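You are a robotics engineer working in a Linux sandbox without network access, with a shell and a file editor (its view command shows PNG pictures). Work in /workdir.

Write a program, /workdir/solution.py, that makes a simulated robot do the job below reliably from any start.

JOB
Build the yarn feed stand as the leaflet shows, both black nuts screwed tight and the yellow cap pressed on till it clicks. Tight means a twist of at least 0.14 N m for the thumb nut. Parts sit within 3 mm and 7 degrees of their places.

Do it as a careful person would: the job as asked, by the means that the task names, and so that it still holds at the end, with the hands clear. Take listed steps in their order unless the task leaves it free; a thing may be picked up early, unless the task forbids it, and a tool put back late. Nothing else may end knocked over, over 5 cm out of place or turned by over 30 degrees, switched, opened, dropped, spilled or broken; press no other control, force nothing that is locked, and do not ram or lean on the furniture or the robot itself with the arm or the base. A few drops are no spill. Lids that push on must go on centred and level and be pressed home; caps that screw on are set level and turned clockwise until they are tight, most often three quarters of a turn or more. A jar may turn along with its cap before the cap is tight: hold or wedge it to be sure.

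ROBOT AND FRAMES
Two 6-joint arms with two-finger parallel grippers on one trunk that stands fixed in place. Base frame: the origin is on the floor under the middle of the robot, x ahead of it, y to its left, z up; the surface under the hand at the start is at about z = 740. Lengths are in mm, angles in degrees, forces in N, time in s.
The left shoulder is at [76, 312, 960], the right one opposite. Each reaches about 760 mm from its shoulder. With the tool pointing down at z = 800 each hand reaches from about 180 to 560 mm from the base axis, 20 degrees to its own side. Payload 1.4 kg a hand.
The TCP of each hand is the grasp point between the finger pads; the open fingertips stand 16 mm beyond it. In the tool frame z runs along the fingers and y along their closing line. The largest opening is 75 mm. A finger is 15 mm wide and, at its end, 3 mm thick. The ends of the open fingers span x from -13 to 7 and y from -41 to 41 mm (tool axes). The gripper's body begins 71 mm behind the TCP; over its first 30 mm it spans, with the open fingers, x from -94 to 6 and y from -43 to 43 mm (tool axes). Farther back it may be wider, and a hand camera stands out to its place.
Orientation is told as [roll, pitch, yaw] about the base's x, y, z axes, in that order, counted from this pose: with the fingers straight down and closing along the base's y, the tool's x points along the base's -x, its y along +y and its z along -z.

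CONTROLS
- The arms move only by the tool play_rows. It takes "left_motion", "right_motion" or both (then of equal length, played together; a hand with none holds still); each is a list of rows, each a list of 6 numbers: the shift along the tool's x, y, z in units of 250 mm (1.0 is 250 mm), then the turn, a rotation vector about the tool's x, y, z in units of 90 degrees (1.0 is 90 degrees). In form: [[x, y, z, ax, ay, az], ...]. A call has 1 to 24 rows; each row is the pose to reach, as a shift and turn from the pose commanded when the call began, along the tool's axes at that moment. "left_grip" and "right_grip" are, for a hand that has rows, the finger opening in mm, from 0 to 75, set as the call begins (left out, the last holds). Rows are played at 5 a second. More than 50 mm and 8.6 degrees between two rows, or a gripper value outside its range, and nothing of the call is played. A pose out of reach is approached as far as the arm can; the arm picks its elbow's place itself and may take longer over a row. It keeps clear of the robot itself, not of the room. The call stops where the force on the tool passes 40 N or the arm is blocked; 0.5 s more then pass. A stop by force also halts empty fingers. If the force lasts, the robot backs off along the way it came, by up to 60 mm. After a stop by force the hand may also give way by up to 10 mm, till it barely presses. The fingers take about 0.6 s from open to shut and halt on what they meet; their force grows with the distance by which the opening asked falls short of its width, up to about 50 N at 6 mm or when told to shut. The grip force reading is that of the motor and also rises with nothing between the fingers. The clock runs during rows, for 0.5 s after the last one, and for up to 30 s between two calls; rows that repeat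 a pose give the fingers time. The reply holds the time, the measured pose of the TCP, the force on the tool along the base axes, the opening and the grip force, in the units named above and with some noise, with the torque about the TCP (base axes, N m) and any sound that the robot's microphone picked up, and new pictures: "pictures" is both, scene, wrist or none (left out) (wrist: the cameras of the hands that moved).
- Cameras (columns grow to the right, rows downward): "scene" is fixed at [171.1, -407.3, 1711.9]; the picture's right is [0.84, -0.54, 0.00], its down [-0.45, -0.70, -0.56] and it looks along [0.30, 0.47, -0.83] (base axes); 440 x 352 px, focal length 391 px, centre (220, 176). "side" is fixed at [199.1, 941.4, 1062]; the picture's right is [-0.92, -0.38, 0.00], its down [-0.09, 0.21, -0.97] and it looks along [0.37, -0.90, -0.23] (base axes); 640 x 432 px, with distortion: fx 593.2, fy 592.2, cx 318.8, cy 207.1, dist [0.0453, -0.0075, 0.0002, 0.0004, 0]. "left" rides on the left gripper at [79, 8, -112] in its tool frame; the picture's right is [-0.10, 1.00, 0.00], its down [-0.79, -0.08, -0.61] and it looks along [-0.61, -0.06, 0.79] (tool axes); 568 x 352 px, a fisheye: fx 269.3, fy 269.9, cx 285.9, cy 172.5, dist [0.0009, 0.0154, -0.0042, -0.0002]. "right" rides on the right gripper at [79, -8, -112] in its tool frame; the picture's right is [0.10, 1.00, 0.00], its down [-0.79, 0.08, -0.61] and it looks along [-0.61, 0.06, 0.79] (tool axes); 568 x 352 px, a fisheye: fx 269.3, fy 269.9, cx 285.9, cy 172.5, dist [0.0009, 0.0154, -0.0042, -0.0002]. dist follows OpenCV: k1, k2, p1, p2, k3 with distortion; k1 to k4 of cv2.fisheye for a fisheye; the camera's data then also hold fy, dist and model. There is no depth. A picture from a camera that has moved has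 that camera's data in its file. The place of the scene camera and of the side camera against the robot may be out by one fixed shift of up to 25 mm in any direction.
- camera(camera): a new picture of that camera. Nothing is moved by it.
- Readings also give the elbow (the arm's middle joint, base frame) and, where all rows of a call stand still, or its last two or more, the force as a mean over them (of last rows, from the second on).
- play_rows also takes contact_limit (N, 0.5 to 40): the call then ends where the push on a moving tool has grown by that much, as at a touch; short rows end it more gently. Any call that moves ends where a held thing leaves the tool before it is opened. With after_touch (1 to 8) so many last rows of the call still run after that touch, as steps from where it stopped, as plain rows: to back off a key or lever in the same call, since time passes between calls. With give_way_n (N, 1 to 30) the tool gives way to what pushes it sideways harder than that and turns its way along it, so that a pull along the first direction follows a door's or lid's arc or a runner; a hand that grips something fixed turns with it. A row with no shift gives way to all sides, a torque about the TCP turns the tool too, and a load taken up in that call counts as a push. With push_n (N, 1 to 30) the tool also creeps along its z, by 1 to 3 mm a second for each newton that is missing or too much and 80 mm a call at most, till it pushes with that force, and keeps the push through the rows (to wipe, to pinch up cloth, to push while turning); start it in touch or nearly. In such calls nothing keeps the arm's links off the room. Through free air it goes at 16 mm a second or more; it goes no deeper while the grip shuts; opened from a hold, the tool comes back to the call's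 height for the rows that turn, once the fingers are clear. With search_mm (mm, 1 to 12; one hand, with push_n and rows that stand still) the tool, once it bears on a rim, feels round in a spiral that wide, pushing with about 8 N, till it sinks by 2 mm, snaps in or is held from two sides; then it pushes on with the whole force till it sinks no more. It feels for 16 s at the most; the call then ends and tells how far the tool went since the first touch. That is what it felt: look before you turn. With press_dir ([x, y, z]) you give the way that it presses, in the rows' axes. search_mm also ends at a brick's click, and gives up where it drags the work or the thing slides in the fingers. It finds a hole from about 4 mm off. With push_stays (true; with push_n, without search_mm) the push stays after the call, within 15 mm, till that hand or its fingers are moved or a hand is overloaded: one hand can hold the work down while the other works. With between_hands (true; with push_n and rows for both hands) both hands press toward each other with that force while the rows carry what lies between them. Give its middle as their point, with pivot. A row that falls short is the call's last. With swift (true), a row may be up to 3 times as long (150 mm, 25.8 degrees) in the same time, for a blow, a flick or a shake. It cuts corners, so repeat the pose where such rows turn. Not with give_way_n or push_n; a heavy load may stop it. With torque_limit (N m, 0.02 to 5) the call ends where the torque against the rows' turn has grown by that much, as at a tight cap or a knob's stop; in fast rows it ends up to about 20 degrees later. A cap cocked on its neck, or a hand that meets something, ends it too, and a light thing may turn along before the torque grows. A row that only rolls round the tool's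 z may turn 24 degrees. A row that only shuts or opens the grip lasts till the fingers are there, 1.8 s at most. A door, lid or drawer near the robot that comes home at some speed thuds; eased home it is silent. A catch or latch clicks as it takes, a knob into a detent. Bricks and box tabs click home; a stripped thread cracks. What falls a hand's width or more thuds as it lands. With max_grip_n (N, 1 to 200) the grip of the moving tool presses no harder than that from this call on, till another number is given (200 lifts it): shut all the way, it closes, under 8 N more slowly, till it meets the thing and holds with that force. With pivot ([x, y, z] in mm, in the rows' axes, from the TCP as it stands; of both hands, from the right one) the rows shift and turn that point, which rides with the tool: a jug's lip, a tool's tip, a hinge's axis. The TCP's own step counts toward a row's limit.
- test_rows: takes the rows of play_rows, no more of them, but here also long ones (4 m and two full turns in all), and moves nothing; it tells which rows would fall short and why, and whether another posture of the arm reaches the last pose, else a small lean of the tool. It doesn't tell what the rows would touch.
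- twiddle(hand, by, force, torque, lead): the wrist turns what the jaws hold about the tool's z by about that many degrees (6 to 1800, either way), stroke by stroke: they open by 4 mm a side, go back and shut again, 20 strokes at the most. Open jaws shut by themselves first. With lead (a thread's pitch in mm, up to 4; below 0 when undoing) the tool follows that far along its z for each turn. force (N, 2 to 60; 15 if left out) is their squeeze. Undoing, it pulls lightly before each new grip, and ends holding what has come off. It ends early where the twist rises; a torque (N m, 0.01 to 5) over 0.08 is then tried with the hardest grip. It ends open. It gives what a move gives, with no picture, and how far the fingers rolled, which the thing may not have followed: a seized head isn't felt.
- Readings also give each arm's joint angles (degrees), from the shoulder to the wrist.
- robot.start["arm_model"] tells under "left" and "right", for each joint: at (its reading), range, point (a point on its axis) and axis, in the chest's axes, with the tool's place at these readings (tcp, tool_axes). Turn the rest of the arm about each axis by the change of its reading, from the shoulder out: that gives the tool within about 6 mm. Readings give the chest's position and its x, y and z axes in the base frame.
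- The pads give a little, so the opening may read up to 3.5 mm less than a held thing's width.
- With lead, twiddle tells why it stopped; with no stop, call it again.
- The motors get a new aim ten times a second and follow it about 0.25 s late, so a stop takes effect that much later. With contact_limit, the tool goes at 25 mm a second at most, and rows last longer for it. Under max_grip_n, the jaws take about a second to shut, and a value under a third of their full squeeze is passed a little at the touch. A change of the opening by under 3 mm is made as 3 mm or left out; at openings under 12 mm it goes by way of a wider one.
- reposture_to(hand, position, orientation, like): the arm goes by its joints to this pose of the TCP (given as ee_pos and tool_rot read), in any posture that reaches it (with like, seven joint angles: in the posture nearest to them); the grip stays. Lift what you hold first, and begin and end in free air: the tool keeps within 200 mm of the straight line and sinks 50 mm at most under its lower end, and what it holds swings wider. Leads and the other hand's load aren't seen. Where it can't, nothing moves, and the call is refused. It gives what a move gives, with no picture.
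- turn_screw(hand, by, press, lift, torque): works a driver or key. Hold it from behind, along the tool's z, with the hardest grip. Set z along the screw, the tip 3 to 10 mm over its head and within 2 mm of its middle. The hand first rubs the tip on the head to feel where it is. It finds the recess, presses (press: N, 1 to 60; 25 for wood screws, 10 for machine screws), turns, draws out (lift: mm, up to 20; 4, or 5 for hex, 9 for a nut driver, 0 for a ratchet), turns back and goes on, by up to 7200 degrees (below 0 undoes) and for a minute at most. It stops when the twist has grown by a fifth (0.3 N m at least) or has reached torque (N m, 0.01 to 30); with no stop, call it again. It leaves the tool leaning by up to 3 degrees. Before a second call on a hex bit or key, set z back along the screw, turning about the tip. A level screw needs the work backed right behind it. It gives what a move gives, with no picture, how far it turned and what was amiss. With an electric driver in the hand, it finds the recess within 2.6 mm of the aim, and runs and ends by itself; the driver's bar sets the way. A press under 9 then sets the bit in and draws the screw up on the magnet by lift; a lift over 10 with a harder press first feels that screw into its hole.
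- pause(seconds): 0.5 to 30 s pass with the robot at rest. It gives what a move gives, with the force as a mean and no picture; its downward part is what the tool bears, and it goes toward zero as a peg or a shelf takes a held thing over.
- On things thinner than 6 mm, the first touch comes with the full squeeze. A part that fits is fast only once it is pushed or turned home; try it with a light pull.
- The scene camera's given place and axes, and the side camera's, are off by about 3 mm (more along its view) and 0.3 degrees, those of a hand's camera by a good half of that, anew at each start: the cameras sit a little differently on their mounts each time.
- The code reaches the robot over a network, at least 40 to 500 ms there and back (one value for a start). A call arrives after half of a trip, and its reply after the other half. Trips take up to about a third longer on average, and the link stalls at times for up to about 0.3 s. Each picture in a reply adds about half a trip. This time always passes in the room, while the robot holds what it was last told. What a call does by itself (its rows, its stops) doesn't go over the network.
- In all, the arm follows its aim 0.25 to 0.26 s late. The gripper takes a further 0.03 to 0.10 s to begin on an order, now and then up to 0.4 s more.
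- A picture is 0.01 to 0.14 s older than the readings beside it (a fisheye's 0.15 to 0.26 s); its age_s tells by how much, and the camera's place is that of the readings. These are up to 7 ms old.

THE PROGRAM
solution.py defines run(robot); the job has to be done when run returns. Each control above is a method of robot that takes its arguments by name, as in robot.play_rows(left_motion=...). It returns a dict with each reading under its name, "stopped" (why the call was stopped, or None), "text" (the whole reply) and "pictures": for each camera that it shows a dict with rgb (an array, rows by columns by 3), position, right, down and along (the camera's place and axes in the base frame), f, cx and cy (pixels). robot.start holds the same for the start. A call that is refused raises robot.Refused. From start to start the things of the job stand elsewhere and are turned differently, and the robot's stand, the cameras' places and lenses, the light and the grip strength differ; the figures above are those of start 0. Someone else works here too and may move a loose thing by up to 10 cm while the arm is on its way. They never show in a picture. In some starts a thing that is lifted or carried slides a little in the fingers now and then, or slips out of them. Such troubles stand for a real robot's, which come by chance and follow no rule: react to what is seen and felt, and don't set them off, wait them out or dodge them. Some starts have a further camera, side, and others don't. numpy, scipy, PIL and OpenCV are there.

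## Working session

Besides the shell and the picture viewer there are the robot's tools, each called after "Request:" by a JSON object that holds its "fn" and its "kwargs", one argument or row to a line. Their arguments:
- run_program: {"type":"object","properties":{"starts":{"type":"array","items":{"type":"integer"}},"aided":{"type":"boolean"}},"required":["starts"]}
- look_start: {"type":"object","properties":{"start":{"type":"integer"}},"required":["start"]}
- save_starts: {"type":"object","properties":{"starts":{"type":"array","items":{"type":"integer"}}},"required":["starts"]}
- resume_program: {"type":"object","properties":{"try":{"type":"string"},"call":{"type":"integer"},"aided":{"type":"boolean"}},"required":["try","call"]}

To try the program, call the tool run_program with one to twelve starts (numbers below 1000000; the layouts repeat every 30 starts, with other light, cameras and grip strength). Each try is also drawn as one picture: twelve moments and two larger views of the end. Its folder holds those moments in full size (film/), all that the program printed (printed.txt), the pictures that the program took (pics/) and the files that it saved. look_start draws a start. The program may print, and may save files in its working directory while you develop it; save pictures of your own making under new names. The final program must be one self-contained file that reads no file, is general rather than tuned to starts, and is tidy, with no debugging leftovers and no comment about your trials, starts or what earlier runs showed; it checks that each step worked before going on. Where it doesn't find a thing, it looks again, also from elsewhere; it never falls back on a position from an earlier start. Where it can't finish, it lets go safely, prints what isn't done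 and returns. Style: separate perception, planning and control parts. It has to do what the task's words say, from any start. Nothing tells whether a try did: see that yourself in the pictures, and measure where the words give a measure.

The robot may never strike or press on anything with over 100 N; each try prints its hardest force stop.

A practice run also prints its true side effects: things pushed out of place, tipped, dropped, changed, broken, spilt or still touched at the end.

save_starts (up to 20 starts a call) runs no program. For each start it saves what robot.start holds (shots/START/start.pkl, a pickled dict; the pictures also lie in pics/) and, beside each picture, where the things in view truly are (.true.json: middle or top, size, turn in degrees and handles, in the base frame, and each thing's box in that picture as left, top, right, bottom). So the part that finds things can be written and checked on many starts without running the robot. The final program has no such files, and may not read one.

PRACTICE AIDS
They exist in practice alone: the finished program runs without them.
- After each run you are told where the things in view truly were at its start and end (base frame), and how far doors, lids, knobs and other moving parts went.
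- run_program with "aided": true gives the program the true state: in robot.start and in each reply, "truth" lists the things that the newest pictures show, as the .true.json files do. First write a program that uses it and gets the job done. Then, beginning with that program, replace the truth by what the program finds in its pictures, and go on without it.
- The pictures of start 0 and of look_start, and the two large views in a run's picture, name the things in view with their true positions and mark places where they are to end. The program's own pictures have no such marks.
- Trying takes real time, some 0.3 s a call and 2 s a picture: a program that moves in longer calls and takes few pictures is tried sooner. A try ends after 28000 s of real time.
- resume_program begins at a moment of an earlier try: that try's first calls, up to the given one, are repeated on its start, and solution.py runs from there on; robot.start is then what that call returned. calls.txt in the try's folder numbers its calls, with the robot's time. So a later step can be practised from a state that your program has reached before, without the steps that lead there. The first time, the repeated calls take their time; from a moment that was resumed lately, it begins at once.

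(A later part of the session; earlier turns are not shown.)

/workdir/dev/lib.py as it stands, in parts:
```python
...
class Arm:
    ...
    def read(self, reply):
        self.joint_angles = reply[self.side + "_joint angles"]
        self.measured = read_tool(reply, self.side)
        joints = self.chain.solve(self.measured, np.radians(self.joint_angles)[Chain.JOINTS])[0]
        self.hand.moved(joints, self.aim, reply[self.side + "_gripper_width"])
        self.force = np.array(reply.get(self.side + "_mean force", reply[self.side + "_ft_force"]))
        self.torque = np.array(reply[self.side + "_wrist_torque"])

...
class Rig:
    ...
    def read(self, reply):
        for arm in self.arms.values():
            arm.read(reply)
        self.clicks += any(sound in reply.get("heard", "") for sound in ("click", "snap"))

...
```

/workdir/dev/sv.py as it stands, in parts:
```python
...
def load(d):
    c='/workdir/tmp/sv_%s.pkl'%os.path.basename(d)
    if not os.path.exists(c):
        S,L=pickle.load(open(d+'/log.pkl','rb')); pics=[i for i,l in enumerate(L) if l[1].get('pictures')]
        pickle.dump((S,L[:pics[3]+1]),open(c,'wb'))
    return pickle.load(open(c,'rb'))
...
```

```bash
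cd /workdir && ls | head -30; ls tries 2>/dev/null | tail -5; cat dev/st.py | head -40; cat tmp/q.py
```

```text
dev
pics
runs
shots
solution.py
src
start0
tmp
"""st.py RUNPREFIX : per-step effort (landings), tighten readings, press force, odd events"""
import sys,glob,re
for d in sorted(glob.glob('/workdir/runs/'+sys.argv[1]+'*')):
    steps=[]; odd={}
    for l in open(d+'/notes.txt'):
        w=l.split('] ',1)[-1].strip()
        if w.startswith('checkpoint') and w.split()[-1] in('left','right'): steps.append(dict(k=w.split()[1][:2],land=0,ten=0,tight=[],press=0))
        if not steps: continue
        s=steps[-1]
        if w.startswith('entered'): s['land']+=1
        if w.startswith('tenon'): s['ten']+=1
        if w.startswith('press'): s['press']=w.split()[1]
        if w.startswith('tighten'): s['tight'].append(max(map(float,re.findall(r'-?\d\.\d*',w))))
        for k in('STOPPED','SHORT','LOST','TROUBLE','CRASH','DONE','search'):
            if w.startswith(k): odd[k]=odd.get(k,0)+1
        if w.startswith('HEARD'): odd[w[6:]]=odd.get(w[6:],0)+1
    print(d.split('start')[-1],' '.join('%s%d'%(s['k'],s['land'])+('t%d'%s['ten'] if s['ten'] else '')+(str(s['tight']).replace(' ','').replace('0.','.') if s['tight'] else '')+('p%s'%s['press'] if s['press'] else '') for s in steps),' '.join('%s:%d'%(k[:5],v) for k,v in odd.items()))
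import pickle,sys,glob,numpy as np
np.set_printoptions(precision=1,suppress=True,linewidth=200)
d=sorted(glob.glob('/workdir/runs/'+sys.argv[1]+'*'))[-1]
S,L=pickle.load(open(d+'/log.pkl','rb'))
side=sys.argv[4] if len(sys.argv)>4 else 'right'
for n in range(int(sys.argv[2]),int(sys.argv[3])+1):
    name,k,r=L[n-1]
    m=k.get(side+'_motion')
    print(n,name,len(m) if m else None,(np.array(m[-1])*[250,250,250,90,90,90]) if m else '', 'pos',r[side+'_ee_pos'],'rot',r[side+'_tool_rot'],'q',np.array(r[side+'_joint angles'])[[0,1,3,4,5,6]],'F',r[side+'_ft_force'],(r['stopped'] or '')[:50])
```

```bash
cd /workdir && for d in runs/02[3-9]*; do [ -f $d/notes.txt ] || continue; n=$(grep -c "  press" $d/notes.txt); l=$(grep "  press" $d/notes.txt | tail -1 | sed 's/.*press//'); p=$(grep "plan .* cap" $d/notes.txt | tail -1 | sed 's/.*plan//'); echo "$(basename $d) n=$n $p last:$l"; done | cut -c1-140
```

```text
023_start66 n=4  right cap 45 last: 10 [-2.4 -1.1 11.7] [ 0.   -0.02 -0.03]
023_start67 n=6  right cap 40 last: 14 [-2.1 -2.5 15.3] [-0.07  0.07  0.02]
023_start68 n=0  last:
023_start69 n=0  last:
023_start70 n=0  last:
023_start71 n=6  right cap 40 last: 14 [-1.  -1.7 16.5] [-0.03  0.05 -0.04]
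023_start75 n=6  right cap 45 last: 14 [-2.3 -1.1 15.2] [-0.01  0.   -0.02]
023_start77 n=0  last:
023_start83 n=9  right cap 45 last: 20 [-1.9 -1.3 22.6] [-0.06 -0.12  0.01]
023_start85 n=6  right cap 50 last: 14 [-4.  -3.9 15.7] [-0.02  0.01  0.  ]
023_start93 n=1  right cap 45 last: 4 [-0.8 -0.6  4.8] [-0.04  0.04  0.01]
023_start94 n=0  last:
024_start122 n=8  right cap 45 last: 18 [-0.7 -1.8 19.6] [ 0.07 -0.01  0.05]
024_start126 n=7  right cap 45 last: 16 [-2.6 -1.  17.2] [ 0.03 -0.09  0.01]
024_start129 n=6  right cap 45 last: 14 [-1.7 -2.1 15.7] [-0.1   0.01 -0.01]
024_start130 n=8  right cap 45 last: 18 [-1.8 -0.8 20. ] [ 0.   -0.09 -0.03]
024_start137 n=8  right cap 40 last: 18 [-2.1 -2.1 21.2] [-0.05  0.09  0.01]
024_start140 n=8  right cap 40 last: 18 [-0.8 -1.2 20.9] [-0.07  0.08  0.01]
024_start141 n=5  right cap 35 last: 12 [ 1.4  0.5 15.4] [-0.14  0.09 -0.02]
024_start143 n=5  right cap 45 last: 12 [-1.3 -0.7 14.2] [-0.08  0.08 -0.03]
024_start152 n=9  right cap 45 last: 20 [-2.7 -1.7 22.2] [ 0.09 -0.03 -0.01]
024_start167 n=7  right cap 40 last: 16 [-1.6 -0.8 17.5] [-0.1   0.04  0.04]
024_start170 n=6  right cap 40 last: 14 [-1.2 -0.2 16.8] [-0.03  0.05 -0.05]
024_start171 n=5  right cap 35 last: 12 [-1.8 -0.6 13.8] [-0.04 -0.01  0.01]
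025_start180 n=6  right cap 40 last: 14 [-1.5 -1.7 15.6] [-0.04  0.02  0.02]
025_start182 n=7  right cap 45 last: 16 [-2.5 -1.3 18.2] [ 0.06 -0.11  0.01]
025_start184 n=7  right cap 40 last: 16 [-2.7 -2.  18.1] [-0.07  0.02  0.  ]
025_start186 n=6  right cap 45 last: 14 [-3.3 -2.4 15.5] [-0.03 -0.05 -0.01]
025_start189 n=5  right cap 45 last: 12 [-1.7 -1.  14.7] [-0.07  0.07  0.02]
025_start191 n=7  right cap 40 last: 16 [-2.8 -2.7 18.7] [ 0.    0.02 -0.02]
025_start193 n=6  right cap 40 last: 14 [-2.3 -1.4 16.6] [-0.04 -0.01 -0.01]
025_start197 n=6  right cap 40 last: 14 [-1.6 -2.8 16.6] [-0.1   0.04  0.  ]
025_start201 n=5  right cap 35 last: 12 [-1.2 -1.6 13.6] [-0.08  0.04  0.02]
025_start203 n=7  right cap 45 last: 16 [-2.9 -0.5 18.5] [-0.06 -0.05  0.  ]
025_start205 n=8  right cap 45 last: 18 [-5.3 -2.3 20.5] [ 0.06 -0.34  0.01]
025_start208 n=8  right cap 45 last: 18 [-4.  -2.8 20.6] [-0.01 -0.03 -0.07]
026_start211 n=0  last:
026_start212 n=0  last:
026_start213 n=0  last:
026_start214 n=0  last:
026_start215 n=0  last:
026_start218 n=0  last:
026_start221 n=0  last:
026_start222 n=0  last:
027_start223 n=0  right cap 40 last:
027_start224 n=15  right cap 90 last: 18 [-3.4 -1.3 19.3] [-0.05 -0.08  0.03]
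027_start225 n=8  right cap 90 last: 18 [-2.1 -0.9 20.3] [-0.13  0.13  0.  ]
027_start226 n=8  right cap 45 last: 18 [-1.8 -0.8 20.8] [ 0.05 -0.03 -0.03]
027_start227 n=0  right cap 40 last:
027_start228 n=7  right cap 45 last: 16 [-3.2 -2.3 17.6] [ 0.   -0.15 -0.06]
027_start229 n=5  right cap 40 last: 12 [-0.1 -1.1 14.8] [-0.12  0.05 -0.03]
027_start234 n=8  right cap 45 last: 18 [-3.4 -2.9 20.6] [ 0.   -0.11 -0.02]
029_start252 n=5  right cap 40 last: 12 [-2.9 -1.8 13. ] [-0.04 -0.01 -0.02]
029_start261 n=5  right cap 35 last: 12 [-1.3 -0.3 14.7] [-0.11  0.12 -0.05]
029_start264 n=7  right cap 45 last: 16 [-3.5 -1.4 17.8] [ 0.   -0.2  -0.03]
029_start265 n=15  right cap 45 last: 32 [-0.4 -0.5  0.8] [0.02 0.09 0.  ]
029_start266 n=5  right cap 45 last: 12 [-0.8  0.1 14.4] [-0.04  0.03  0.04]
029_start267 n=7  right cap 40 last: 16 [-2.  -1.2 18.1] [-0.06  0.04  0.03]
029_start268 n=5  right cap 45 last: 12 [-2.7 -0.9 13.9] [-0.03  0.08 -0.01]
029_start269 n=6  right cap 40 last: 14 [-0.6 -1.1 16.3] [-0.06  0.06  0.03]
029_start273 n=5  right cap 45 last: 12 [-1.4 -1.5 15.4] [-0.05  0.   -0.01]
029_start277 n=1  right cap 40 last: 4 [-3.1 -1.7  5.4] [-0.01  0.    0.01]
029_start279 n=6  right cap 45 last: 14 [-0.7 -1.5 17.6] [-0.18  0.13 -0.01]
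029_start280 n=6  right cap 100 last: 14 [-1.9 -1.2 15.6] [-0.01 -0.14  0.02]
```

```bash
cd /workdir && d=$(ls -d runs/029*265); awk '/checkpoint cap/{f=1} f' $d/notes.txt | cut -c1-190 | head -70
```

```text
[692 1889] checkpoint cap right
[692 1889] taker [np.float64(0.8)]
[692 1889] plan right cap 45
[698 1909] take cap [ 0.25 -1.12 -2.14]
[700 1914] take cap [-0.01 -1.92 -0.97]
[702 1920] take cap [ 1.18 -1.57 -0.51]
[704 1925] take cap [ 0.87 -0.95  0.45]
[706 1929]   shut True 21.1 [ 9.09  0.13 16.52]
[709 1934]   lifted [-3.38  0.41 17.48] [0.01 0.56 0.07]
[712 1944] held cap True True [ 8.32  0.11 18.05] 21.1 0.58
[714 1950] held cap True True [ 8.18  0.07 18.38] 21.1 0.34
[714 1950] checkpoint cap held
[715 1954]    entered? [-0.53  2.04] -0.4 -0.4 [-0.3  0.3  1.2]
[716 1960]    entered? [-0.87  5.03] -0.5 -0.5 [ 0.  -0.6  2. ]
[717 1966]    entered? [-4.6   5.56] -0.4 -0.4 [1.5 1.4 4.2]
[719 1971] held cap True True [ 8.16  0.05 18.61] 21.1 0.33
[720 1976]    entered? [0.65 1.32] 0.1 0.1 [ 0.4 -0.2  0.8]
[721 1981]    entered? [-2.04  1.81] 0.1 0.1 [-1.7 -1.2  2.4]
[722 1987]    entered? [-1.24  1.3 ] 7.4 7.4 [-2.3 -2.   0.7]
[724 1990]   press 4 [-1.5 -0.2  5.2] [-0.01  0.01  0.  ]
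[725 1992]   press 6 [-2.2 -2.3  8.7] [ 0.02 -0.02 -0.01]
[726 1993]   press 8 [-1.4 -0.5  9.8] [ 0.03 -0.05  0.01]
[727 1995]   press 10 [-1.2 -1.7 12.5] [ 0.02 -0.08  0.01]
[728 1996]   press 12 [-2.6 -2.2 13.8] [ 0.04 -0.07  0.03]
[729 1998]   press 14 [-4.  -2.1 16.3] [ 0.   -0.12  0.03]
[730 1999]   press 16 [-4.  -3.3 18.3] [-0.02 -0.09  0.05]
[731 2000]   press 18 [-4.9 -3.4 21.1] [ 0.03 -0.08  0.03]
[732 2002]   press 20 [-3.3 -1.7 22.3] [ 0.07 -0.16  0.01]
[733 2004]   press 22 [-4.8 -3.7 25.4] [ 0.1 -0.2  0. ]
[734 2005] STOPPED stopped in row 2 (right hand): the arm was blocked; the commanded pose
[736 2008]   press 24 [-1.9 -0.7  1.9] [-0.01  0.01  0.01]
[738 2016] STOPPED stopped in row 5 (right hand): the arm was blocked; the commanded pose
[740 2018]   press 26 [-1.2 -0.9  2.7] [-0.06  0.07  0.03]
[742 2027] STOPPED stopped in row 7 (right hand): the arm was blocked; the commanded pose
[744 2029]   press 28 [-2.1 -1.3  2.4] [-0.04  0.    0.03]
[746 2038] STOPPED stopped in row 9 (right hand): the arm was blocked; the commanded pose
[748 2040]   press 30 [-0.6 -0.6  1.5] [-0.07  0.03 -0.02]
[749 2046] HEARD snap
[750 2049] STOPPED stopped in row 11 (right hand): the arm was blocked; the commanded pos
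[752 2052]   press 32 [-0.4 -0.5  0.8] [0.02 0.09 0.  ]
[756 2058] confirm True [0.04 0.01 1.51] 0.9
[756 2058] DONE
```

```bash
cd /workdir && python3 tmp/q.py 029_start265 722 753 | cut -c1-230; python3 - <<'E'
import pickle,glob
S,L=pickle.load(open(glob.glob('/workdir/runs/029_start265')[0]+'/log.pkl','rb'))
print(L[733][2]['text'][:600])
E
```

```text
722 play_rows 24 [ 0.4  0.   0.3 -0.  -0.3 -0.2] pos [540.8, 20.8, 923.4] rot [1.1, -41.2, 31.8] q [33.6 43.4 64.6 30.8 90.1  1.4] F [-2.3, -2.0, 0.7] 
723 play_rows 2 [0. 0. 0. 0. 0. 0.] pos [540.8, 20.7, 923.4] rot [1.1, -41.2, 31.8] q [33.6 43.4 64.6 30.8 90.   1.3] F [-2.4, -1.5, 0.5] 
724 play_rows 5 [31.3 -0.4 15.1 -0.1  5.3 -0. ] pos [540.4, 19.7, 922.3] rot [0.9, -41.0, 32.0] q [33.6 43.4 64.7 31.  90.2  1.2] F [-1.5, -0.2, 5.2] 
725 play_rows 3 [16.8 -1.1  5.7  0.2  3.1 -0.2] pos [541.4, 19.7, 921.7] rot [0.7, -41.0, 32.1] q [33.6 43.5 64.6 30.8 90.3  1.2] F [-2.2, -2.3, 8.7] 
726 play_rows 3 [14.7 -0.9  6.6  0.2  2.8 -0.1] pos [541.9, 19.8, 921.2] rot [0.5, -41.2, 32.2] q [33.6 43.5 64.8 30.5 90.5  1.1] F [-1.4, -0.5, 9.8] 
727 play_rows 3 [15.  -0.4  6.5  0.2  2.7 -0.1] pos [541.9, 19.8, 920.9] rot [0.3, -41.1, 32.3] q [33.7 43.6 64.9 30.4 90.6  1.1] F [-1.2, -1.7, 12.5] 
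728 play_rows 2 [14.7 -0.2  5.9  0.2  2.9 -0.1] pos [541.5, 19.6, 920.4] rot [0.2, -41.0, 32.4] q [33.7 43.6 64.8 30.6 90.7  1. ] F [-2.6, -2.2, 13.8] 
729 play_rows 3 [15.1 -0.1  5.9  0.1  3.  -0.1] pos [541.2, 18.9, 919.6] rot [0.0, -40.6, 32.5] q [33.7 43.7 64.6 31.  90.8  0.9] F [-4.0, -2.1, 16.3] 
730 play_rows 2 [14.7 -0.6  5.9  0.2  3.2 -0.2] pos [540.7, 18.5, 919.2] rot [-0.1, -40.5, 32.5] q [33.7 43.7 64.6 31.1 90.9  0.9] F [-4.0, -3.3, 18.3] 
731 play_rows 2 [14.7 -0.1  5.9  0.1  3.  -0.1] pos [539.6, 17.4, 917.5] rot [-0.3, -40.1, 32.6] q [33.7 43.8 64.7 31.4 91.   0.8] F [-4.9, -3.4, 21.1] 
732 play_rows 3 [15.7 -0.5  6.3  0.2  3.3 -0.2] pos [538.6, 16.4, 911.9] rot [-0.5, -39.3, 32.7] q [33.7 44.3 64.7 31.6 91.1  0.8] F [-3.3, -1.7, 22.3] 
733 play_rows 3 [16.1 -0.3  9.5  0.2  3.5 -0.2] pos [539.0, 15.9, 911.0] rot [-0.7, -39.0, 32.7] q [33.7 44.6 64.2 32.1 91.3  0.8] F [-4.8, -3.7, 25.4] 
734 play_rows 2 [12.3 -0.7  6.5  0.2  3.  -0.1] pos [543.0, 22.3, 921.7] rot [0.7, -41.2, 32.1] q [33.7 44.1 63.7 30.9 90.4  1.2] F [-1.6, -0.8, 4.1] stopped in row 2 (right hand): the arm was blocked
735 reposture_to None  pos [543.7, 22.5, 922.7] rot [0.7, -41.4, 32.1] q [33.7 44.1 63.7 30.8 90.4  1.2] F [-2.1, -0.3, 3.0] 
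736 reposture_to None  pos [543.5, 23.2, 922.9] rot [1.0, -41.5, 31.9] q [33.7 44.1 63.7 30.8 90.2  1.3] F [-1.9, -0.7, 1.9] 
737 play_rows 24 [176.1  -3.   28.5   0.6  31.7  -0.1] pos [539.6, 16.6, 911.1] rot [-0.4, -39.0, 32.7] q [33.7 44.9 63.8 32.4 91.1  0.8] F [-3.1, -2.9, 22.5] 
738 play_rows 5 [30.8 -0.5 14.5  0.1  6.6 -0. ] pos [543.3, 22.2, 921.5] rot [0.7, -41.2, 32.1] q [33.7 44.2 63.6 31.  90.4  1.2] F [-0.9, 0.8, 3.0] stopped in row 5 (right hand): the arm was blocked
739 reposture_to None  pos [543.7, 22.2, 922.6] rot [0.6, -41.3, 32.1] q [33.7 44.1 63.5 31.  90.4  1.2] F [-1.6, -0.9, 2.9] 
740 reposture_to None  pos [543.4, 23.4, 923.2] rot [0.9, -41.4, 32.0] q [33.8 44.1 63.6 30.9 90.3  1.3] F [-1.2, -0.9, 2.7] 
741 play_rows 24 [175.9  -2.5  28.3   0.5  31.8  -0.1] pos [539.4, 16.9, 911.2] rot [-0.5, -38.8, 32.7] q [33.7 45.1 63.2 32.8 91.1  0.8] F [-5.3, -3.4, 21.3] 
742 play_rows 7 [43.1 -0.6 19.2  0.1  9.3 -0. ] pos [543.0, 21.8, 921.7] rot [0.6, -41.0, 32.1] q [33.7 44.2 63.5 31.3 90.5  1.2] F [-1.0, -1.2, 3.8] stopped in row 7 (right hand): the arm was blocked
743 reposture_to None  pos [543.8, 22.1, 922.8] rot [0.5, -41.3, 32.1] q [33.7 44.2 63.4 31.2 90.6  1.2] F [-1.2, -1.0, 2.9] 
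744 reposture_to None  pos [543.4, 22.9, 923.2] rot [0.8, -41.4, 32.0] q [33.8 44.1 63.5 31.  90.4  1.3] F [-2.1, -1.3, 2.4] 
745 play_rows 24 [176.8  -2.8  27.7   0.5  32.   -0.3] pos [538.9, 17.3, 911.1] rot [-0.6, -39.1, 32.8] q [33.8 44.8 64.  32.2 91.2  0.8] F [-4.4, -4.1, 21.8] 
746 play_rows 9 [55.8 -0.8 23.4  0.2 12.  -0.1] pos [541.6, 20.7, 920.3] rot [0.3, -40.8, 32.1] q [33.8 44.1 64.  31.2 90.7  1.2] F [-1.8, -0.3, 2.3] stopped in row 9 (right hand): the arm was blocked
747 reposture_to None  pos [543.5, 21.3, 922.9] rot [0.2, -41.4, 32.1] q [33.8 43.9 63.9 30.8 90.9  1.2] F [-1.3, -0.1, 1.9] 
748 reposture_to None  pos [543.3, 22.4, 923.4] rot [0.5, -41.5, 32.0] q [33.8 43.9 63.9 30.7 90.7  1.3] F [-0.6, -0.6, 1.5] 
749 play_rows 24 [177.4  -2.6  27.    0.5  32.2  -0.4] pos [538.5, 15.9, 911.3] rot [-0.9, -38.9, 32.8] q [33.8 44.7 64.1 32.3 91.5  0.8] F [-3.3, -2.1, 22.2] 
750 play_rows 11 [68.3 -0.8 26.9  0.2 14.7 -0.2] pos [541.2, 20.0, 921.0] rot [0.1, -40.7, 32.2] q [33.8 43.9 64.  31.4 91.   1.2] F [-1.8, -0.8, 2.5] stopped in row 11 (right hand): the arm was blocke
751 reposture_to None  pos [541.4, 20.1, 921.8] rot [0.1, -40.8, 32.2] q [33.8 43.8 64.  31.4 91.   1.2] F [-1.7, -0.5, 2.2] 
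752 reposture_to None  pos [541.1, 20.7, 921.7] rot [0.3, -40.8, 32.1] q [33.8 43.8 64.  31.3 90.8  1.3] F [-0.4, -0.5, 0.8] 
753 play_rows 3 [ 0.   0.7  0.1 -0.1 -0.   0.1] pos [540.9, 21.1, 921.7] rot [0.3, -40.9, 32.1] q [33.9 43.8 64.  31.3 90.8  1.3] F [-0.3, 0.0, -1.0] 
time_s: 2005.3
left_ee_pos: [543.0, 183.1, 1028.3]
left_tool_rot: [-10.4, -38.0, -3.2]
left_ft_force: [0.3, -0.1, 0.5]
left_wrist_torque: [0.02, -0.02, 0.06]
left_gripper_width: 0.0
left_grasp_force: 41.6
left_joint angles: [11.2, 25.0, 0.0, 69.0, 47.0, 84.6, 6.3]
left_elbow: [189.1, 274.1, 1199.0]
right_ee_pos: [543.0, 22.3, 921.7]
right_tool_rot: [0.7, -41.2, 32.1]
right_ft_force: [-1.6, -0.8, 4.1]
right_wrist_torque: [0.04, 0.04, 0.04]
right_gripper_width: 21.1
right_grasp_force: 56.6
right_joint angles: [33.7, 44.1, 0.0, 63.7, 30.9, 90.4, 1.2]
right_elbow: [229.9, -187.0, 1148.9]
right joi
```

```bash
cd /workdir && python3 - <<'E'
import pickle,glob,numpy as np
np.set_printoptions(precision=1,suppress=True,linewidth=200)
for st,a,b in (('265',720,756),):
    S,L=pickle.load(open('/workdir/runs/029_start'+st+'/log.pkl','rb'))
    for n in range(a,b):
        name,k,r=L[n-1]
        t=r.get('truth')
        if not t: print(n,'-'); continue
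        out=[]
        for x in t:
            nm=x.get('name','')
            if any(w in nm for w in('cap','mast','bar')): out.append((nm[:10],x.get('middle') or x.get('top'),x.get('turn'),x.get('tilt')))
        print(n,r['right_ee_pos'],r['right_gripper_width'],out)
    print(t[0])
E
grep -n "PIN_TOP\|TENON_TOP\|MAST_SHOULDER" src/b_models.py | head; grep -n '"cap"' src/*.py | cut -c1-220
```

```text
720 [541.0, 18.8, 930.9] 21.1 [('square mas', None, None, 1), ('guide bar', None, None, 1), ('mast cap', None, None, 4)]
721 [541.4, 21.4, 930.5] 21.1 [('square mas', None, None, 2), ('guide bar', None, None, 2), ('mast cap', None, None, 4)]
722 [540.8, 20.8, 923.4] 21.1 [('square mas', None, None, 1), ('guide bar', None, None, 1), ('mast cap', None, None, 4)]
723 [540.8, 20.7, 923.4] 21.1 [('square mas', None, None, 1), ('guide bar', None, None, 1), ('mast cap', None, None, 4)]
724 [540.4, 19.7, 922.3] 21.1 [('square mas', None, None, 1), ('guide bar', None, None, 1), ('mast cap', None, None, 4)]
725 [541.4, 19.7, 921.7] 21.1 [('square mas', None, None, 1), ('guide bar', None, None, 1), ('mast cap', None, None, 4)]
726 [541.9, 19.8, 921.2] 21.1 [('square mas', None, None, 2), ('guide bar', None, None, 2), ('mast cap', None, None, 4)]
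727 [541.9, 19.8, 920.9] 21.1 [('square mas', None, None, 2), ('guide bar', None, None, 2), ('mast cap', None, None, 4)]
728 [541.5, 19.6, 920.4] 21.1 [('square mas', None, None, 2), ('guide bar', None, None, 2), ('mast cap', None, None, 4)]
729 [541.2, 18.9, 919.6] 21.1 [('square mas', None, None, 2), ('guide bar', None, None, 2), ('mast cap', None, None, 4)]
730 [540.7, 18.5, 919.2] 21.1 [('square mas', None, None, 2), ('guide bar', None, None, 2), ('mast cap', None, None, 4)]
731 [539.6, 17.4, 917.5] 21.1 [('square mas', None, None, 2), ('guide bar', None, None, 2), ('mast cap', None, None, 4)]
732 [538.6, 16.4, 911.9] 21.1 [('square mas', None, None, 2), ('guide bar', None, None, 2), ('mast cap', None, None, 4)]
733 [539.0, 15.9, 911.0] 21.1 [('square mas', None, None, 2), ('guide bar', None, None, 2), ('mast cap', None, None, 4)]
734 [543.0, 22.3, 921.7] 21.1 [('square mas', None, None, 2), ('guide bar', None, None, 2), ('mast cap', None, None, 4)]
735 [543.7, 22.5, 922.7] 21.1 [('square mas', None, None, 2), ('guide bar', None, None, 2), ('mast cap', None, None, 4)]
736 [543.5, 23.2, 922.9] 21.1 [('square mas', None, None, 2), ('guide bar', None, None, 2), ('mast cap', None, None, 4)]
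737 [539.6, 16.6, 911.1] 21.1 [('square mas', None, None, 2), ('guide bar', None, None, 2), ('mast cap', None, None, 3)]
738 [543.3, 22.2, 921.5] 21.1 [('square mas', None, None, 2), ('guide bar', None, None, 2), ('mast cap', None, None, 3)]
739 [543.7, 22.2, 922.6] 21.1 [('square mas', None, None, 2), ('guide bar', None, None, 2), ('mast cap', None, None, 3)]
740 [543.4, 23.4, 923.2] 21.1 [('square mas', None, None, 2), ('guide bar', None, None, 2), ('mast cap', None, None, 3)]
741 [539.4, 16.9, 911.2] 21.1 [('square mas', None, None, 2), ('guide bar', None, None, 2), ('mast cap', None, None, 3)]
742 [543.0, 21.8, 921.7] 21.1 [('square mas', None, None, 2), ('guide bar', None, None, 2), ('mast cap', None, None, 3)]
743 [543.8, 22.1, 922.8] 21.1 [('square mas', None, None, 2), ('guide bar', None, None, 2), ('mast cap', None, None, 3)]
744 [543.4, 22.9, 923.2] 21.1 [('square mas', None, None, 2), ('guide bar', None, None, 2), ('mast cap', None, None, 3)]
745 [538.9, 17.3, 911.1] 21.1 [('square mas', None, None, 2), ('guide bar', None, None, 2), ('mast cap', None, None, 3)]
746 [541.6, 20.7, 920.3] 21.1 [('square mas', None, None, 2), ('guide bar', None, None, 2), ('mast cap', None, None, 3)]
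747 [543.5, 21.3, 922.9] 21.1 [('square mas', None, None, 2), ('guide bar', None, None, 2), ('mast cap', None, None, 3)]
748 [543.3, 22.4, 923.4] 21.1 [('square mas', None, None, 2), ('guide bar', None, None, 2), ('mast cap', None, None, 3)]
749 [538.5, 15.9, 911.3] 21.1 [('square mas', None, None, 2), ('guide bar', None, None, 1), ('mast cap', None, None, 2)]
750 [541.2, 20.0, 921.0] 21.1 [('square mas', None, None, 1), ('guide bar', None, None, 1), ('mast cap', None, None, 1)]
751 [541.4, 20.1, 921.8] 21.1 [('square mas', None, None, 1), ('guide bar', None, None, 1), ('mast cap', None, None, 1)]
752 [541.1, 20.7, 921.7] 21.1 [('square mas', None, None, 1), ('guide bar', None, None, 1), ('mast cap', None, None, 1)]
753 [540.9, 21.1, 921.7] 21.1 [('square mas', None, None, 1), ('guide bar', None, None, 1), ('mast cap', None, None, 1)]
754 [540.8, 21.0, 921.7] 38.1 [('square mas', None, None, 0), ('guide bar', None, None, 0), ('mast cap', None, None, 0)]
755 [523.4, 9.5, 943.2] 38.1 [('square mas', None, None, 0), ('guide bar', None, None, 0), ('mast cap', None, None, 0)]
{'name': 'feed stand base', 'centre': [498.0, 36.0, 779.0], 'size': [260.0, 150.0, 79.0], 'yaw': -89.0, 'tilt': 0, 'foot_top_z': [740.0, 819.0]}
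82:MAST_SHOULDER, TENON_TOP, PIN_TOP, MAST_IN_BLOCK = 159.1, 172.2, 182.7, 6.0
107:    "mast": Shape([Box(9, 9, 0, MAST_SHOULDER), Box(4.8, 4.8, MAST_SHOULDER, TENON_TOP),
108:                   Drum(2.7, TENON_TOP, PIN_TOP)], period=np.pi / 2),
src/b_models.py:112:    "cap": Shape([Drum(10.9, 0, 12.3, "yellow"), Drum(10.9, 12.3, 16.6, "yellow", top_radius=7)], topple=90 * DEG),
src/b_models.py:117:       "cap": 1, "wax ring": 2, "tension disc": 2, "thumb nut": 2, "brass weight": 2, "mast": 1}
src/d_planning.py:54:    lift = 3.0 if thing.kind == "cap" else 0.0
src/f_job.py:39:            ("cap", "right", Place("mast", "right", self.mast, (0, 0), PIN_TOP, TENON_TOP), self.press_on)]
```

```bash
cd /workdir && python3 - <<'E'
import pickle,glob,numpy as np
np.set_printoptions(precision=1,suppress=True,linewidth=200)
for st,a,b in (('265',720,757),):
    S,L=pickle.load(open('/workdir/runs/029_start'+st+'/log.pkl','rb'))
    for n in range(a,b):
        name,k,r=L[n-1]
        t=r.get('truth')
        if name!='play_rows':continue
        out=[]
        for x in t:
            nm=x.get('name','')
            if any(w in nm for w in('cap','bar','base')): out.append((nm[-3:],x.get('centre'),x.get('tilt'),x.get('yaw') if 'cap' not in nm else ''))
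        print(n,r['right_ee_pos'],r['right_ft_force'][2],out)
E
sed -n 1,75p src/d_planning.py
```

```text
720 [541.0, 18.8, 930.9] 0.8 [('ase', [498.0, 36.0, 779.0], 0, -89.0), ('bar', [536.0, 38.0, 921.0], 1, 91.0), ('cap', [535.0, 36.0, 945.0], 4, '')]
721 [541.4, 21.4, 930.5] 2.4 [('ase', [498.0, 36.0, 779.0], 0, -89.0), ('bar', [537.0, 38.0, 921.0], 2, 91.0), ('cap', [536.0, 37.0, 945.0], 4, '')]
722 [540.8, 20.8, 923.4] 0.7 [('ase', [498.0, 36.0, 779.0], 0, -89.0), ('bar', [535.0, 38.0, 921.0], 1, 91.0), ('cap', [535.0, 37.0, 938.0], 4, '')]
723 [540.8, 20.7, 923.4] 0.5 [('ase', [498.0, 36.0, 779.0], 0, -89.0), ('bar', [535.0, 38.0, 921.0], 1, 91.0), ('cap', [535.0, 37.0, 938.0], 4, '')]
724 [540.4, 19.7, 922.3] 5.2 [('ase', [498.0, 36.0, 779.0], 0, -89.0), ('bar', [535.0, 38.0, 921.0], 1, 91.0), ('cap', [535.0, 37.0, 938.0], 4, '')]
725 [541.4, 19.7, 921.7] 8.7 [('ase', [498.0, 36.0, 779.0], 0, -89.0), ('bar', [536.0, 38.0, 921.0], 1, 91.0), ('cap', [536.0, 38.0, 937.0], 4, '')]
726 [541.9, 19.8, 921.2] 9.8 [('ase', [498.0, 36.0, 779.0], 0, -89.0), ('bar', [537.0, 39.0, 921.0], 2, 91.0), ('cap', [537.0, 38.0, 937.0], 4, '')]
727 [541.9, 19.8, 920.9] 12.5 [('ase', [498.0, 36.0, 779.0], 0, -89.0), ('bar', [537.0, 39.0, 921.0], 2, 91.0), ('cap', [537.0, 38.0, 937.0], 4, '')]
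728 [541.5, 19.6, 920.4] 13.8 [('ase', [498.0, 36.0, 779.0], 0, -89.0), ('bar', [537.0, 39.0, 921.0], 2, 91.0), ('cap', [537.0, 39.0, 937.0], 4, '')]
729 [541.2, 18.9, 919.6] 16.3 [('ase', [498.0, 36.0, 779.0], 0, -89.0), ('bar', [537.0, 39.0, 921.0], 2, 91.0), ('cap', [538.0, 39.0, 937.0], 4, '')]
730 [540.7, 18.5, 919.2] 18.3 [('ase', [498.0, 36.0, 779.0], 0, -89.0), ('bar', [537.0, 39.0, 921.0], 2, 91.0), ('cap', [537.0, 39.0, 937.0], 4, '')]
731 [539.6, 17.4, 917.5] 21.1 [('ase', [498.0, 36.0, 779.0], 0, -89.0), ('bar', [537.0, 40.0, 921.0], 2, 91.0), ('cap', [538.0, 39.0, 937.0], 4, '')]
732 [538.6, 16.4, 911.9] 22.3 [('ase', [498.0, 36.0, 779.0], 0, -89.0), ('bar', [537.0, 40.0, 921.0], 2, 91.0), ('cap', [538.0, 40.0, 937.0], 4, '')]
733 [539.0, 15.9, 911.0] 25.4 [('ase', [498.0, 36.0, 779.0], 0, -89.0), ('bar', [537.0, 40.0, 921.0], 2, 91.0), ('cap', [538.0, 40.0, 937.0], 4, '')]
734 [543.0, 22.3, 921.7] 4.1 [('ase', [498.0, 36.0, 779.0], 0, -89.0), ('bar', [537.0, 40.0, 921.0], 2, 91.0), ('cap', [537.0, 40.0, 937.0], 4, '')]
737 [539.6, 16.6, 911.1] 22.5 [('ase', [498.0, 36.0, 779.0], 0, -89.0), ('bar', [537.0, 41.0, 921.0], 2, 91.0), ('cap', [538.0, 40.0, 937.0], 3, '')]
738 [543.3, 22.2, 921.5] 3.0 [('ase', [498.0, 36.0, 779.0], 0, -89.0), ('bar', [537.0, 40.0, 921.0], 2, 91.0), ('cap', [537.0, 40.0, 937.0], 3, '')]
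741 [539.4, 16.9, 911.2] 21.3 [('ase', [498.0, 36.0, 779.0], 0, -89.0), ('bar', [538.0, 41.0, 921.0], 2, 91.0), ('cap', [538.0, 40.0, 937.0], 3, '')]
742 [543.0, 21.8, 921.7] 3.8 [('ase', [498.0, 36.0, 779.0], 0, -89.0), ('bar', [537.0, 40.0, 921.0], 2, 91.0), ('cap', [537.0, 39.0, 937.0], 3, '')]
745 [538.9, 17.3, 911.1] 21.8 [('ase', [498.0, 36.0, 779.0], 0, -89.0), ('bar', [537.0, 41.0, 921.0], 2, 91.0), ('cap', [538.0, 40.0, 937.0], 3, '')]
746 [541.6, 20.7, 920.3] 2.3 [('ase', [498.0, 36.0, 779.0], 0, -89.0), ('bar', [537.0, 39.0, 921.0], 2, 90.0), ('cap', [537.0, 39.0, 937.0], 3, '')]
749 [538.5, 15.9, 911.3] 22.2 [('ase', [498.0, 36.0, 779.0], 0, -89.0), ('bar', [537.0, 40.0, 921.0], 1, 90.0), ('cap', [538.0, 39.0, 936.0], 2, '')]
750 [541.2, 20.0, 921.0] 2.5 [('ase', [498.0, 36.0, 779.0], 0, -89.0), ('bar', [535.0, 37.0, 921.0], 1, 90.0), ('cap', [535.0, 37.0, 936.0], 1, '')]
753 [540.9, 21.1, 921.7] -1.0 [('ase', [498.0, 36.0, 779.0], 0, -89.0), ('bar', [535.0, 38.0, 921.0], 1, 90.0), ('cap', [535.0, 37.0, 936.0], 1, '')]
754 [540.8, 21.0, 921.7] -0.5 [('ase', [498.0, 36.0, 779.0], 0, -89.0), ('bar', [533.0, 36.0, 921.0], 0, 90.0), ('cap', [533.0, 36.0, 936.0], 0, '')]
755 [523.4, 9.5, 943.2] 0.7 [('ase', [498.0, 36.0, 779.0], 0, -89.0), ('bar', [533.0, 36.0, 921.0], 0, 90.0), ('cap', [533.0, 36.0, 936.0], 0, '')]
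756 [523.3, 9.5, 943.2] -0.5 [('ase', [498.0, 36.0, 779.0], 0, -89.0), ('bar', [533.0, 36.0, 921.0], 0, 90.0), ('cap', [533.0, 36.0, 936.0], 0, '')]


# ======================================================================================
# Planning
# ======================================================================================

class Trouble(Exception):
    """A step has not gone as planned."""


class BadGrip(Trouble):
    """A part has to be put down and taken anew."""


def tilted(tilt):
    """The tool's turn with its fingers pointing down and, by the tilt, outward along x."""
    return rotation(np.multiply.outer(tilt, [0, -1, 0])) @ TOOL_DOWN


def pad_grip(tilt, height, pad=(1, 0, 9)):
    """The tool's pose in a thing's frame with the given point of the pads on its axis at that height."""
    return pose(tilted(tilt), height * UP - tilted(tilt) @ pad)


def low_grip(tilt, lift=0.0):
    """The tool's pose in a flat thing's frame with the fingertips level with its underside."""
    grip = pad_grip(tilt, 0)
    return shift(z=lift - apply(grip, FINGERTIP)[2]) @ grip


def flat_grip(along, heading, upper):
    """The tool's pose in the bar's frame, lying level with one finger over the bar and one under it."""
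    turn = rotation(heading * UP) @ rotation([upper * np.pi / 2, 0, 0]) @ tilted(np.pi / 2)
    return pose(turn, [along, 0, SHAPES["guide bar"].height / 2] - turn @ [-1, 0, 4])


class Handling:
    """How a kind of part is held: its grips, its width, the squeeze, and whether the tips go down to the ground."""

    def __init__(self, grips, width, squeeze, grounded=False, opening=None):
        self.grips, self.width, self.squeeze, self.grounded = np.array(grips), width, squeeze, grounded
        self.opening = opening or min(75.0, width + (16 if width < 36 else 30))


def handling_of(thing):
    if thing.kind == "mast":
        return Handling([pad_grip(tilt * DEG, 128, (-6, 0, -4)) for tilt in range(30, 91, 5)], 18, 60, opening=60)
    if thing.kind.endswith("cone"):
        return Handling([pad_grip(tilt * DEG, 66, (-3, 0, 0)) for tilt in range(20, 81, 5)], 42, 22)
    if thing.kind == "guide bar":
        grips = [upright([along, 0, 0], askew * DEG) @ low_grip(tilt * DEG) for along, askew, tilt
                 in product((-40, -18, 18, 40), (0, -12, 12, -24, 24, -36, 36), range(-20, 46, 8))]
        return Handling(grips, 23.8, 60, True, 54)
    lift = 3.0 if thing.kind == "cap" else 0.0
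    return Handling([low_grip(tilt * DEG, lift) for tilt in range(0, 51, 5)], 2 * thing.shape.radius, 25, not lift)


def toppled_handling(thing):
    """Grips across the axis of a thing that lies on its side."""
    usual, lying = handling_of(thing), thing.shape.postures[1]
    x, _, height = apply(lying, (60 if thing.kind.endswith("cone") else thing.shape.height / 2) * UP)
    lift = max(0.0, height - 12)
    grips = [invert(lying) @ upright([x, 0, 0], (heading + askew) * DEG) @ low_grip(tilt * DEG, lift)
             for heading, askew, tilt in product((0, 180), (0, -18, 18, -36, 36), range(-40, 71, 10))]
    return Handling(grips, usual.width, usual.squeeze, not lift, min(75, usual.width + 36))


def handlings_of(thing):
    """The usual way to hold a thing, and then those for when it is hard to get at."""
    if toppled(thing.pose):
        return [toppled_handling(thing)]
    return [handling_of(thing)] + ([CONE_BY_CORE] if thing.kind.endswith("cone") else [])


CONE_BY_CORE = Handling([low_grip(tilt * DEG, 82.5) for tilt in range(30, 81, 2)], 22, 30, opening=44)
```

```bash
cd /workdir && ls runs/029_start280 | head -20; python3 - <<'E'
import pickle,glob,numpy as np
for d in sorted(glob.glob('/workdir/runs/02[3-9]*')):
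    try: S,L=pickle.load(open(d+'/log.pkl','rb'))
    except Exception as e: continue
    notes=open(d+'/notes.txt').read()
    if 'DONE' not in notes: continue
    last={}
    for name,k,r in L:
        for x in (r.get('truth') or []) if isinstance(r,dict) else []: last[x['name']]=x
    try:
        b=[v for k,v in last.items() if 'base' in k][0]; bar=[v for k,v in last.items() if 'guide bar' in k][0]; m=[v for k,v in last.items() if 'square mast' in k][0]
    except IndexError: continue
    if bar['centre'][2]<900: continue
    w=lambda a,p:(a+p/2)%p-p/2
    print(d[-12:],w(bar['yaw']-b['yaw'],180),w(m['yaw']-b['yaw'],90),end=' | ')
E
```

```text
calls.txt
ck_113.pkl
ck_136.pkl
ck_16.pkl
ck_160.pkl
ck_268.pkl
ck_40.pkl
ck_401.pkl
ck_429.pkl
ck_457.pkl
ck_478.pkl
ck_509.pkl
ck_546.pkl
ck_579.pkl
ck_588.pkl
ck_64.pkl
ck_663.pkl
ck_88.pkl
film
film.png
/023_start66 1.0 0.0 | /023_start67 1.0 0.0 | /023_start71 1.0 0.0 | /023_start75 0.0 0.0 | /023_start83 1.0 0.0 | /023_start85 -1.0 0.0 | /023_start93 1.0 -1.0 | 024_start122 -2.0 0.0 | 024_start126 1.0 0.0 | 024_start129 3.0 0.0 | 024_start130 1.0 0.0 | 024_start137 0.0 0.0 | 024_start140 -2.0 0.0 | 024_start141 -1.0 0.0 | 024_start143 1.0 -1.0 | 024_start152 0.0 0.0 | 024_start167 0.0 0.0 | 024_start170 0.0 0.0 | 024_start171 -1.0 0.0 | 025_start180 0.0 0.0 | 025_start182 1.0 0.0 | 025_start184 0.0 0.0 | 025_start186 0.0 0.0 | 025_start191 0.0 0.0 | 025_start193 0.0 0.0 | 025_start197 1.0 0.0 | 025_start201 -1.0 0.0 | 025_start203 1.0 0.0 | 025_start205 0.0 0.0 | 025_start208 0.0 0.0 | 027_start224 1.0 0.0 | 027_start225 -5.0 0.0 | 027_start226 1.0 0.0 | 027_start234 1.0 0.0 | 029_start252 0.0 0.0 | 029_start261 0.0 0.0 | 029_start264 0.0 0.0 | 029_start265 -1.0 0.0 | 029_start266 1.0 0.0 | 029_start267 1.0 0.0 | 029_start268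 0.0 0.0 | 029_start269 0.0 0.0 | 029_start273 0.0 0.0 | 029_start277 0.0 0.0 | 029_start279 0.0 0.0 | 029_start280 -5.0 0.0 | 
```

```bash
cd /workdir && python3 - <<'E'
import pickle,glob,numpy as np
w=lambda a,p:(a+p/2)%p-p/2
for d in ('027_start225','029_start280','024_start129'):
    S,L=pickle.load(open('/workdir/runs/'+d+'/log.pkl','rb'))
    last={};prev=None;out=[]
    for n,(name,k,r) in enumerate(L,1):
        for x in (r.get('truth') or []) if isinstance(r,dict) else []: last[x['name']]=x
        try:
            b=[v for k,v in last.items() if 'base' in k][0]; bar=[v for k,v in last.items() if 'guide bar' in k][0]; m=[v for k,v in last.items() if 'square mast' in k][0]
        except IndexError: continue
        if bar['centre'][2]<900 or np.hypot(bar['centre'][0]-m['centre'][0],bar['centre'][1]-m['centre'][1])>15: continue
        s=(w(bar['yaw']-b['yaw'],180),w(m['yaw']-b['yaw'],90),bar['centre'][2],bar['tilt'])
        if s!=prev: out.append('%d:%s'%(n,','.join('%d'%v for v in s))); prev=s
    print(d,' '.join(out))
E
grep -n "checkpoint\|confirm\|check on\|TROUBLE" runs/029_start280/notes.txt | tail -12 | cut -c1-150;  grep -n "checkpoint\|confirm\|check on\|TROUBLE" runs/027_start225/notes.txt | tail -9 | cut -c1-150; grep -n "guide bar" src/b_models.py
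```

```text
027_start225 241:-3,0,965,2 244:0,0,946,2 246:0,0,934,2 247:0,0,922,2 248:0,0,921,1 252:0,0,921,0 320:1,1,921,0 407:0,0,921,1 410:0,0,921,0 412:0,0,921,1 415:0,0,921,0 418:0,0,921,1 421:0,0,921,0 423:0,0,921,1 426:0,0,921,0 429:0,0,921,1 434:0,0,921,0 443:0,0,921,1 449:0,0,921,0 450:-5,0,921,1 453:-5,0,921,0
029_start280 574:-2,-1,964,1 578:0,-1,946,1 580:0,-1,935,1 581:0,0,921,2 582:0,0,921,0 651:1,1,921,0 654:1,1,921,2 656:1,1,921,0 664:0,0,921,1 667:0,0,921,0 669:0,0,921,2 670:0,0,921,1 672:0,0,921,0 675:0,0,921,1 678:0,0,921,0 682:0,0,921,1 683:0,0,921,0 688:0,0,921,2 689:0,0,921,0 693:0,0,921,1 694:0,0,921,0 698:0,0,921,1 700:0,0,921,0 708:-5,0,921,0
024_start129 573:-1,0,950,7 576:0,0,940,3 582:0,0,934,2 583:0,0,934,1 584:-1,0,934,1 585:0,0,934,1 594:-1,0,934,1 596:0,0,934,1 599:-1,0,921,2 600:0,0,921,1 604:0,0,921,0 605:3,0,921,0 629:3,0,921,1 630:3,0,921,2 632:3,0,921,0 635:3,0,921,1 636:3,0,921,2 637:3,0,921,0 640:3,0,921,2 643:3,0,921,0 645:3,0,921,2 648:3,0,921,0 651:3,0,921,1 652:3,0,921,2 654:3,0,921,0 657:3,0,921,1 658:3,0,921,2 659:3,0,921,0 666:3,0,921,1 667:3,0,921,2 669:3,0,921,0 672:3,0,921,1 681:3,0,921,0
274:[509 1170] checkpoint mast right
291:[542 1246] check on [-0.39  0.12  1.53]
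292:[546 1251] confirm True [-0.26  0.03  1.21] 0.2
293:[546 1251] checkpoint guide bar left
308:[579 1334] checkpoint guide bar held
313:[584 1343] check on [0.74 0.57 0.31]
314:[588 1349] confirm True [0.12 0.3  0.34] 0.8
315:[588 1349] checkpoint cap right
327:[607 1390] TROUBLE the right arm did not finish a move: stopped in row 8 (right hand): the held thing left the tool; the commanded pose is now the
342:[637 1458] TROUBLE the fingers did not get the cap
355:[663 1524] checkpoint cap held
389:[709 1670] confirm True [0.18 0.17 1.31] 0.7
216:[356 870] TROUBLE the right arm did not finish a move: stopped in row 7 (right hand): the force on the tool passed its limit at 40 N (the readings
218:[362 877] TROUBLE the right arm did not finish a move: stopped in row 8 (right hand): the force on the tool passed its limit at 40 N (the readings
220:[368 884] TROUBLE the right arm did not finish a move: stopped in row 7 (right hand): the force on the tool passed its limit at 40 N (the readings
222:[374 892] TROUBLE the right arm did not finish a move: stopped in row 8 (right hand): the force on the tool passed its limit at 40 N (the readings
224:[380 899] TROUBLE the right arm did not finish a move: stopped in row 8 (right hand): the force on the tool passed its limit at 40 N (the readings
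226:[386 907] TROUBLE the right arm did not finish a move: stopped in row 8 (right hand): the force on the tool passed its limit at 40 N (the readings
236:[406 956] checkpoint cap held
269:[451 1091] confirm True [ 0.25 -0.5   4.25] 0.9
271:[455 1103] confirm True [ 0.1  -1.16  1.07] 1.8
109:    "guide bar": Shape([Box(105, 11.9, 0, 12.9, "slate")],
115:WEIGHTS = {"mast": 1.3, "guide bar": 0.85, "red cone": 0.65, "blue cone": 0.65}  # the other parts are light
116:KIT = {"base": 1, "strip": 2, "block": 1, "red cone": 1, "blue cone": 1, "cone seat": 2, "guide bar": 1,
```

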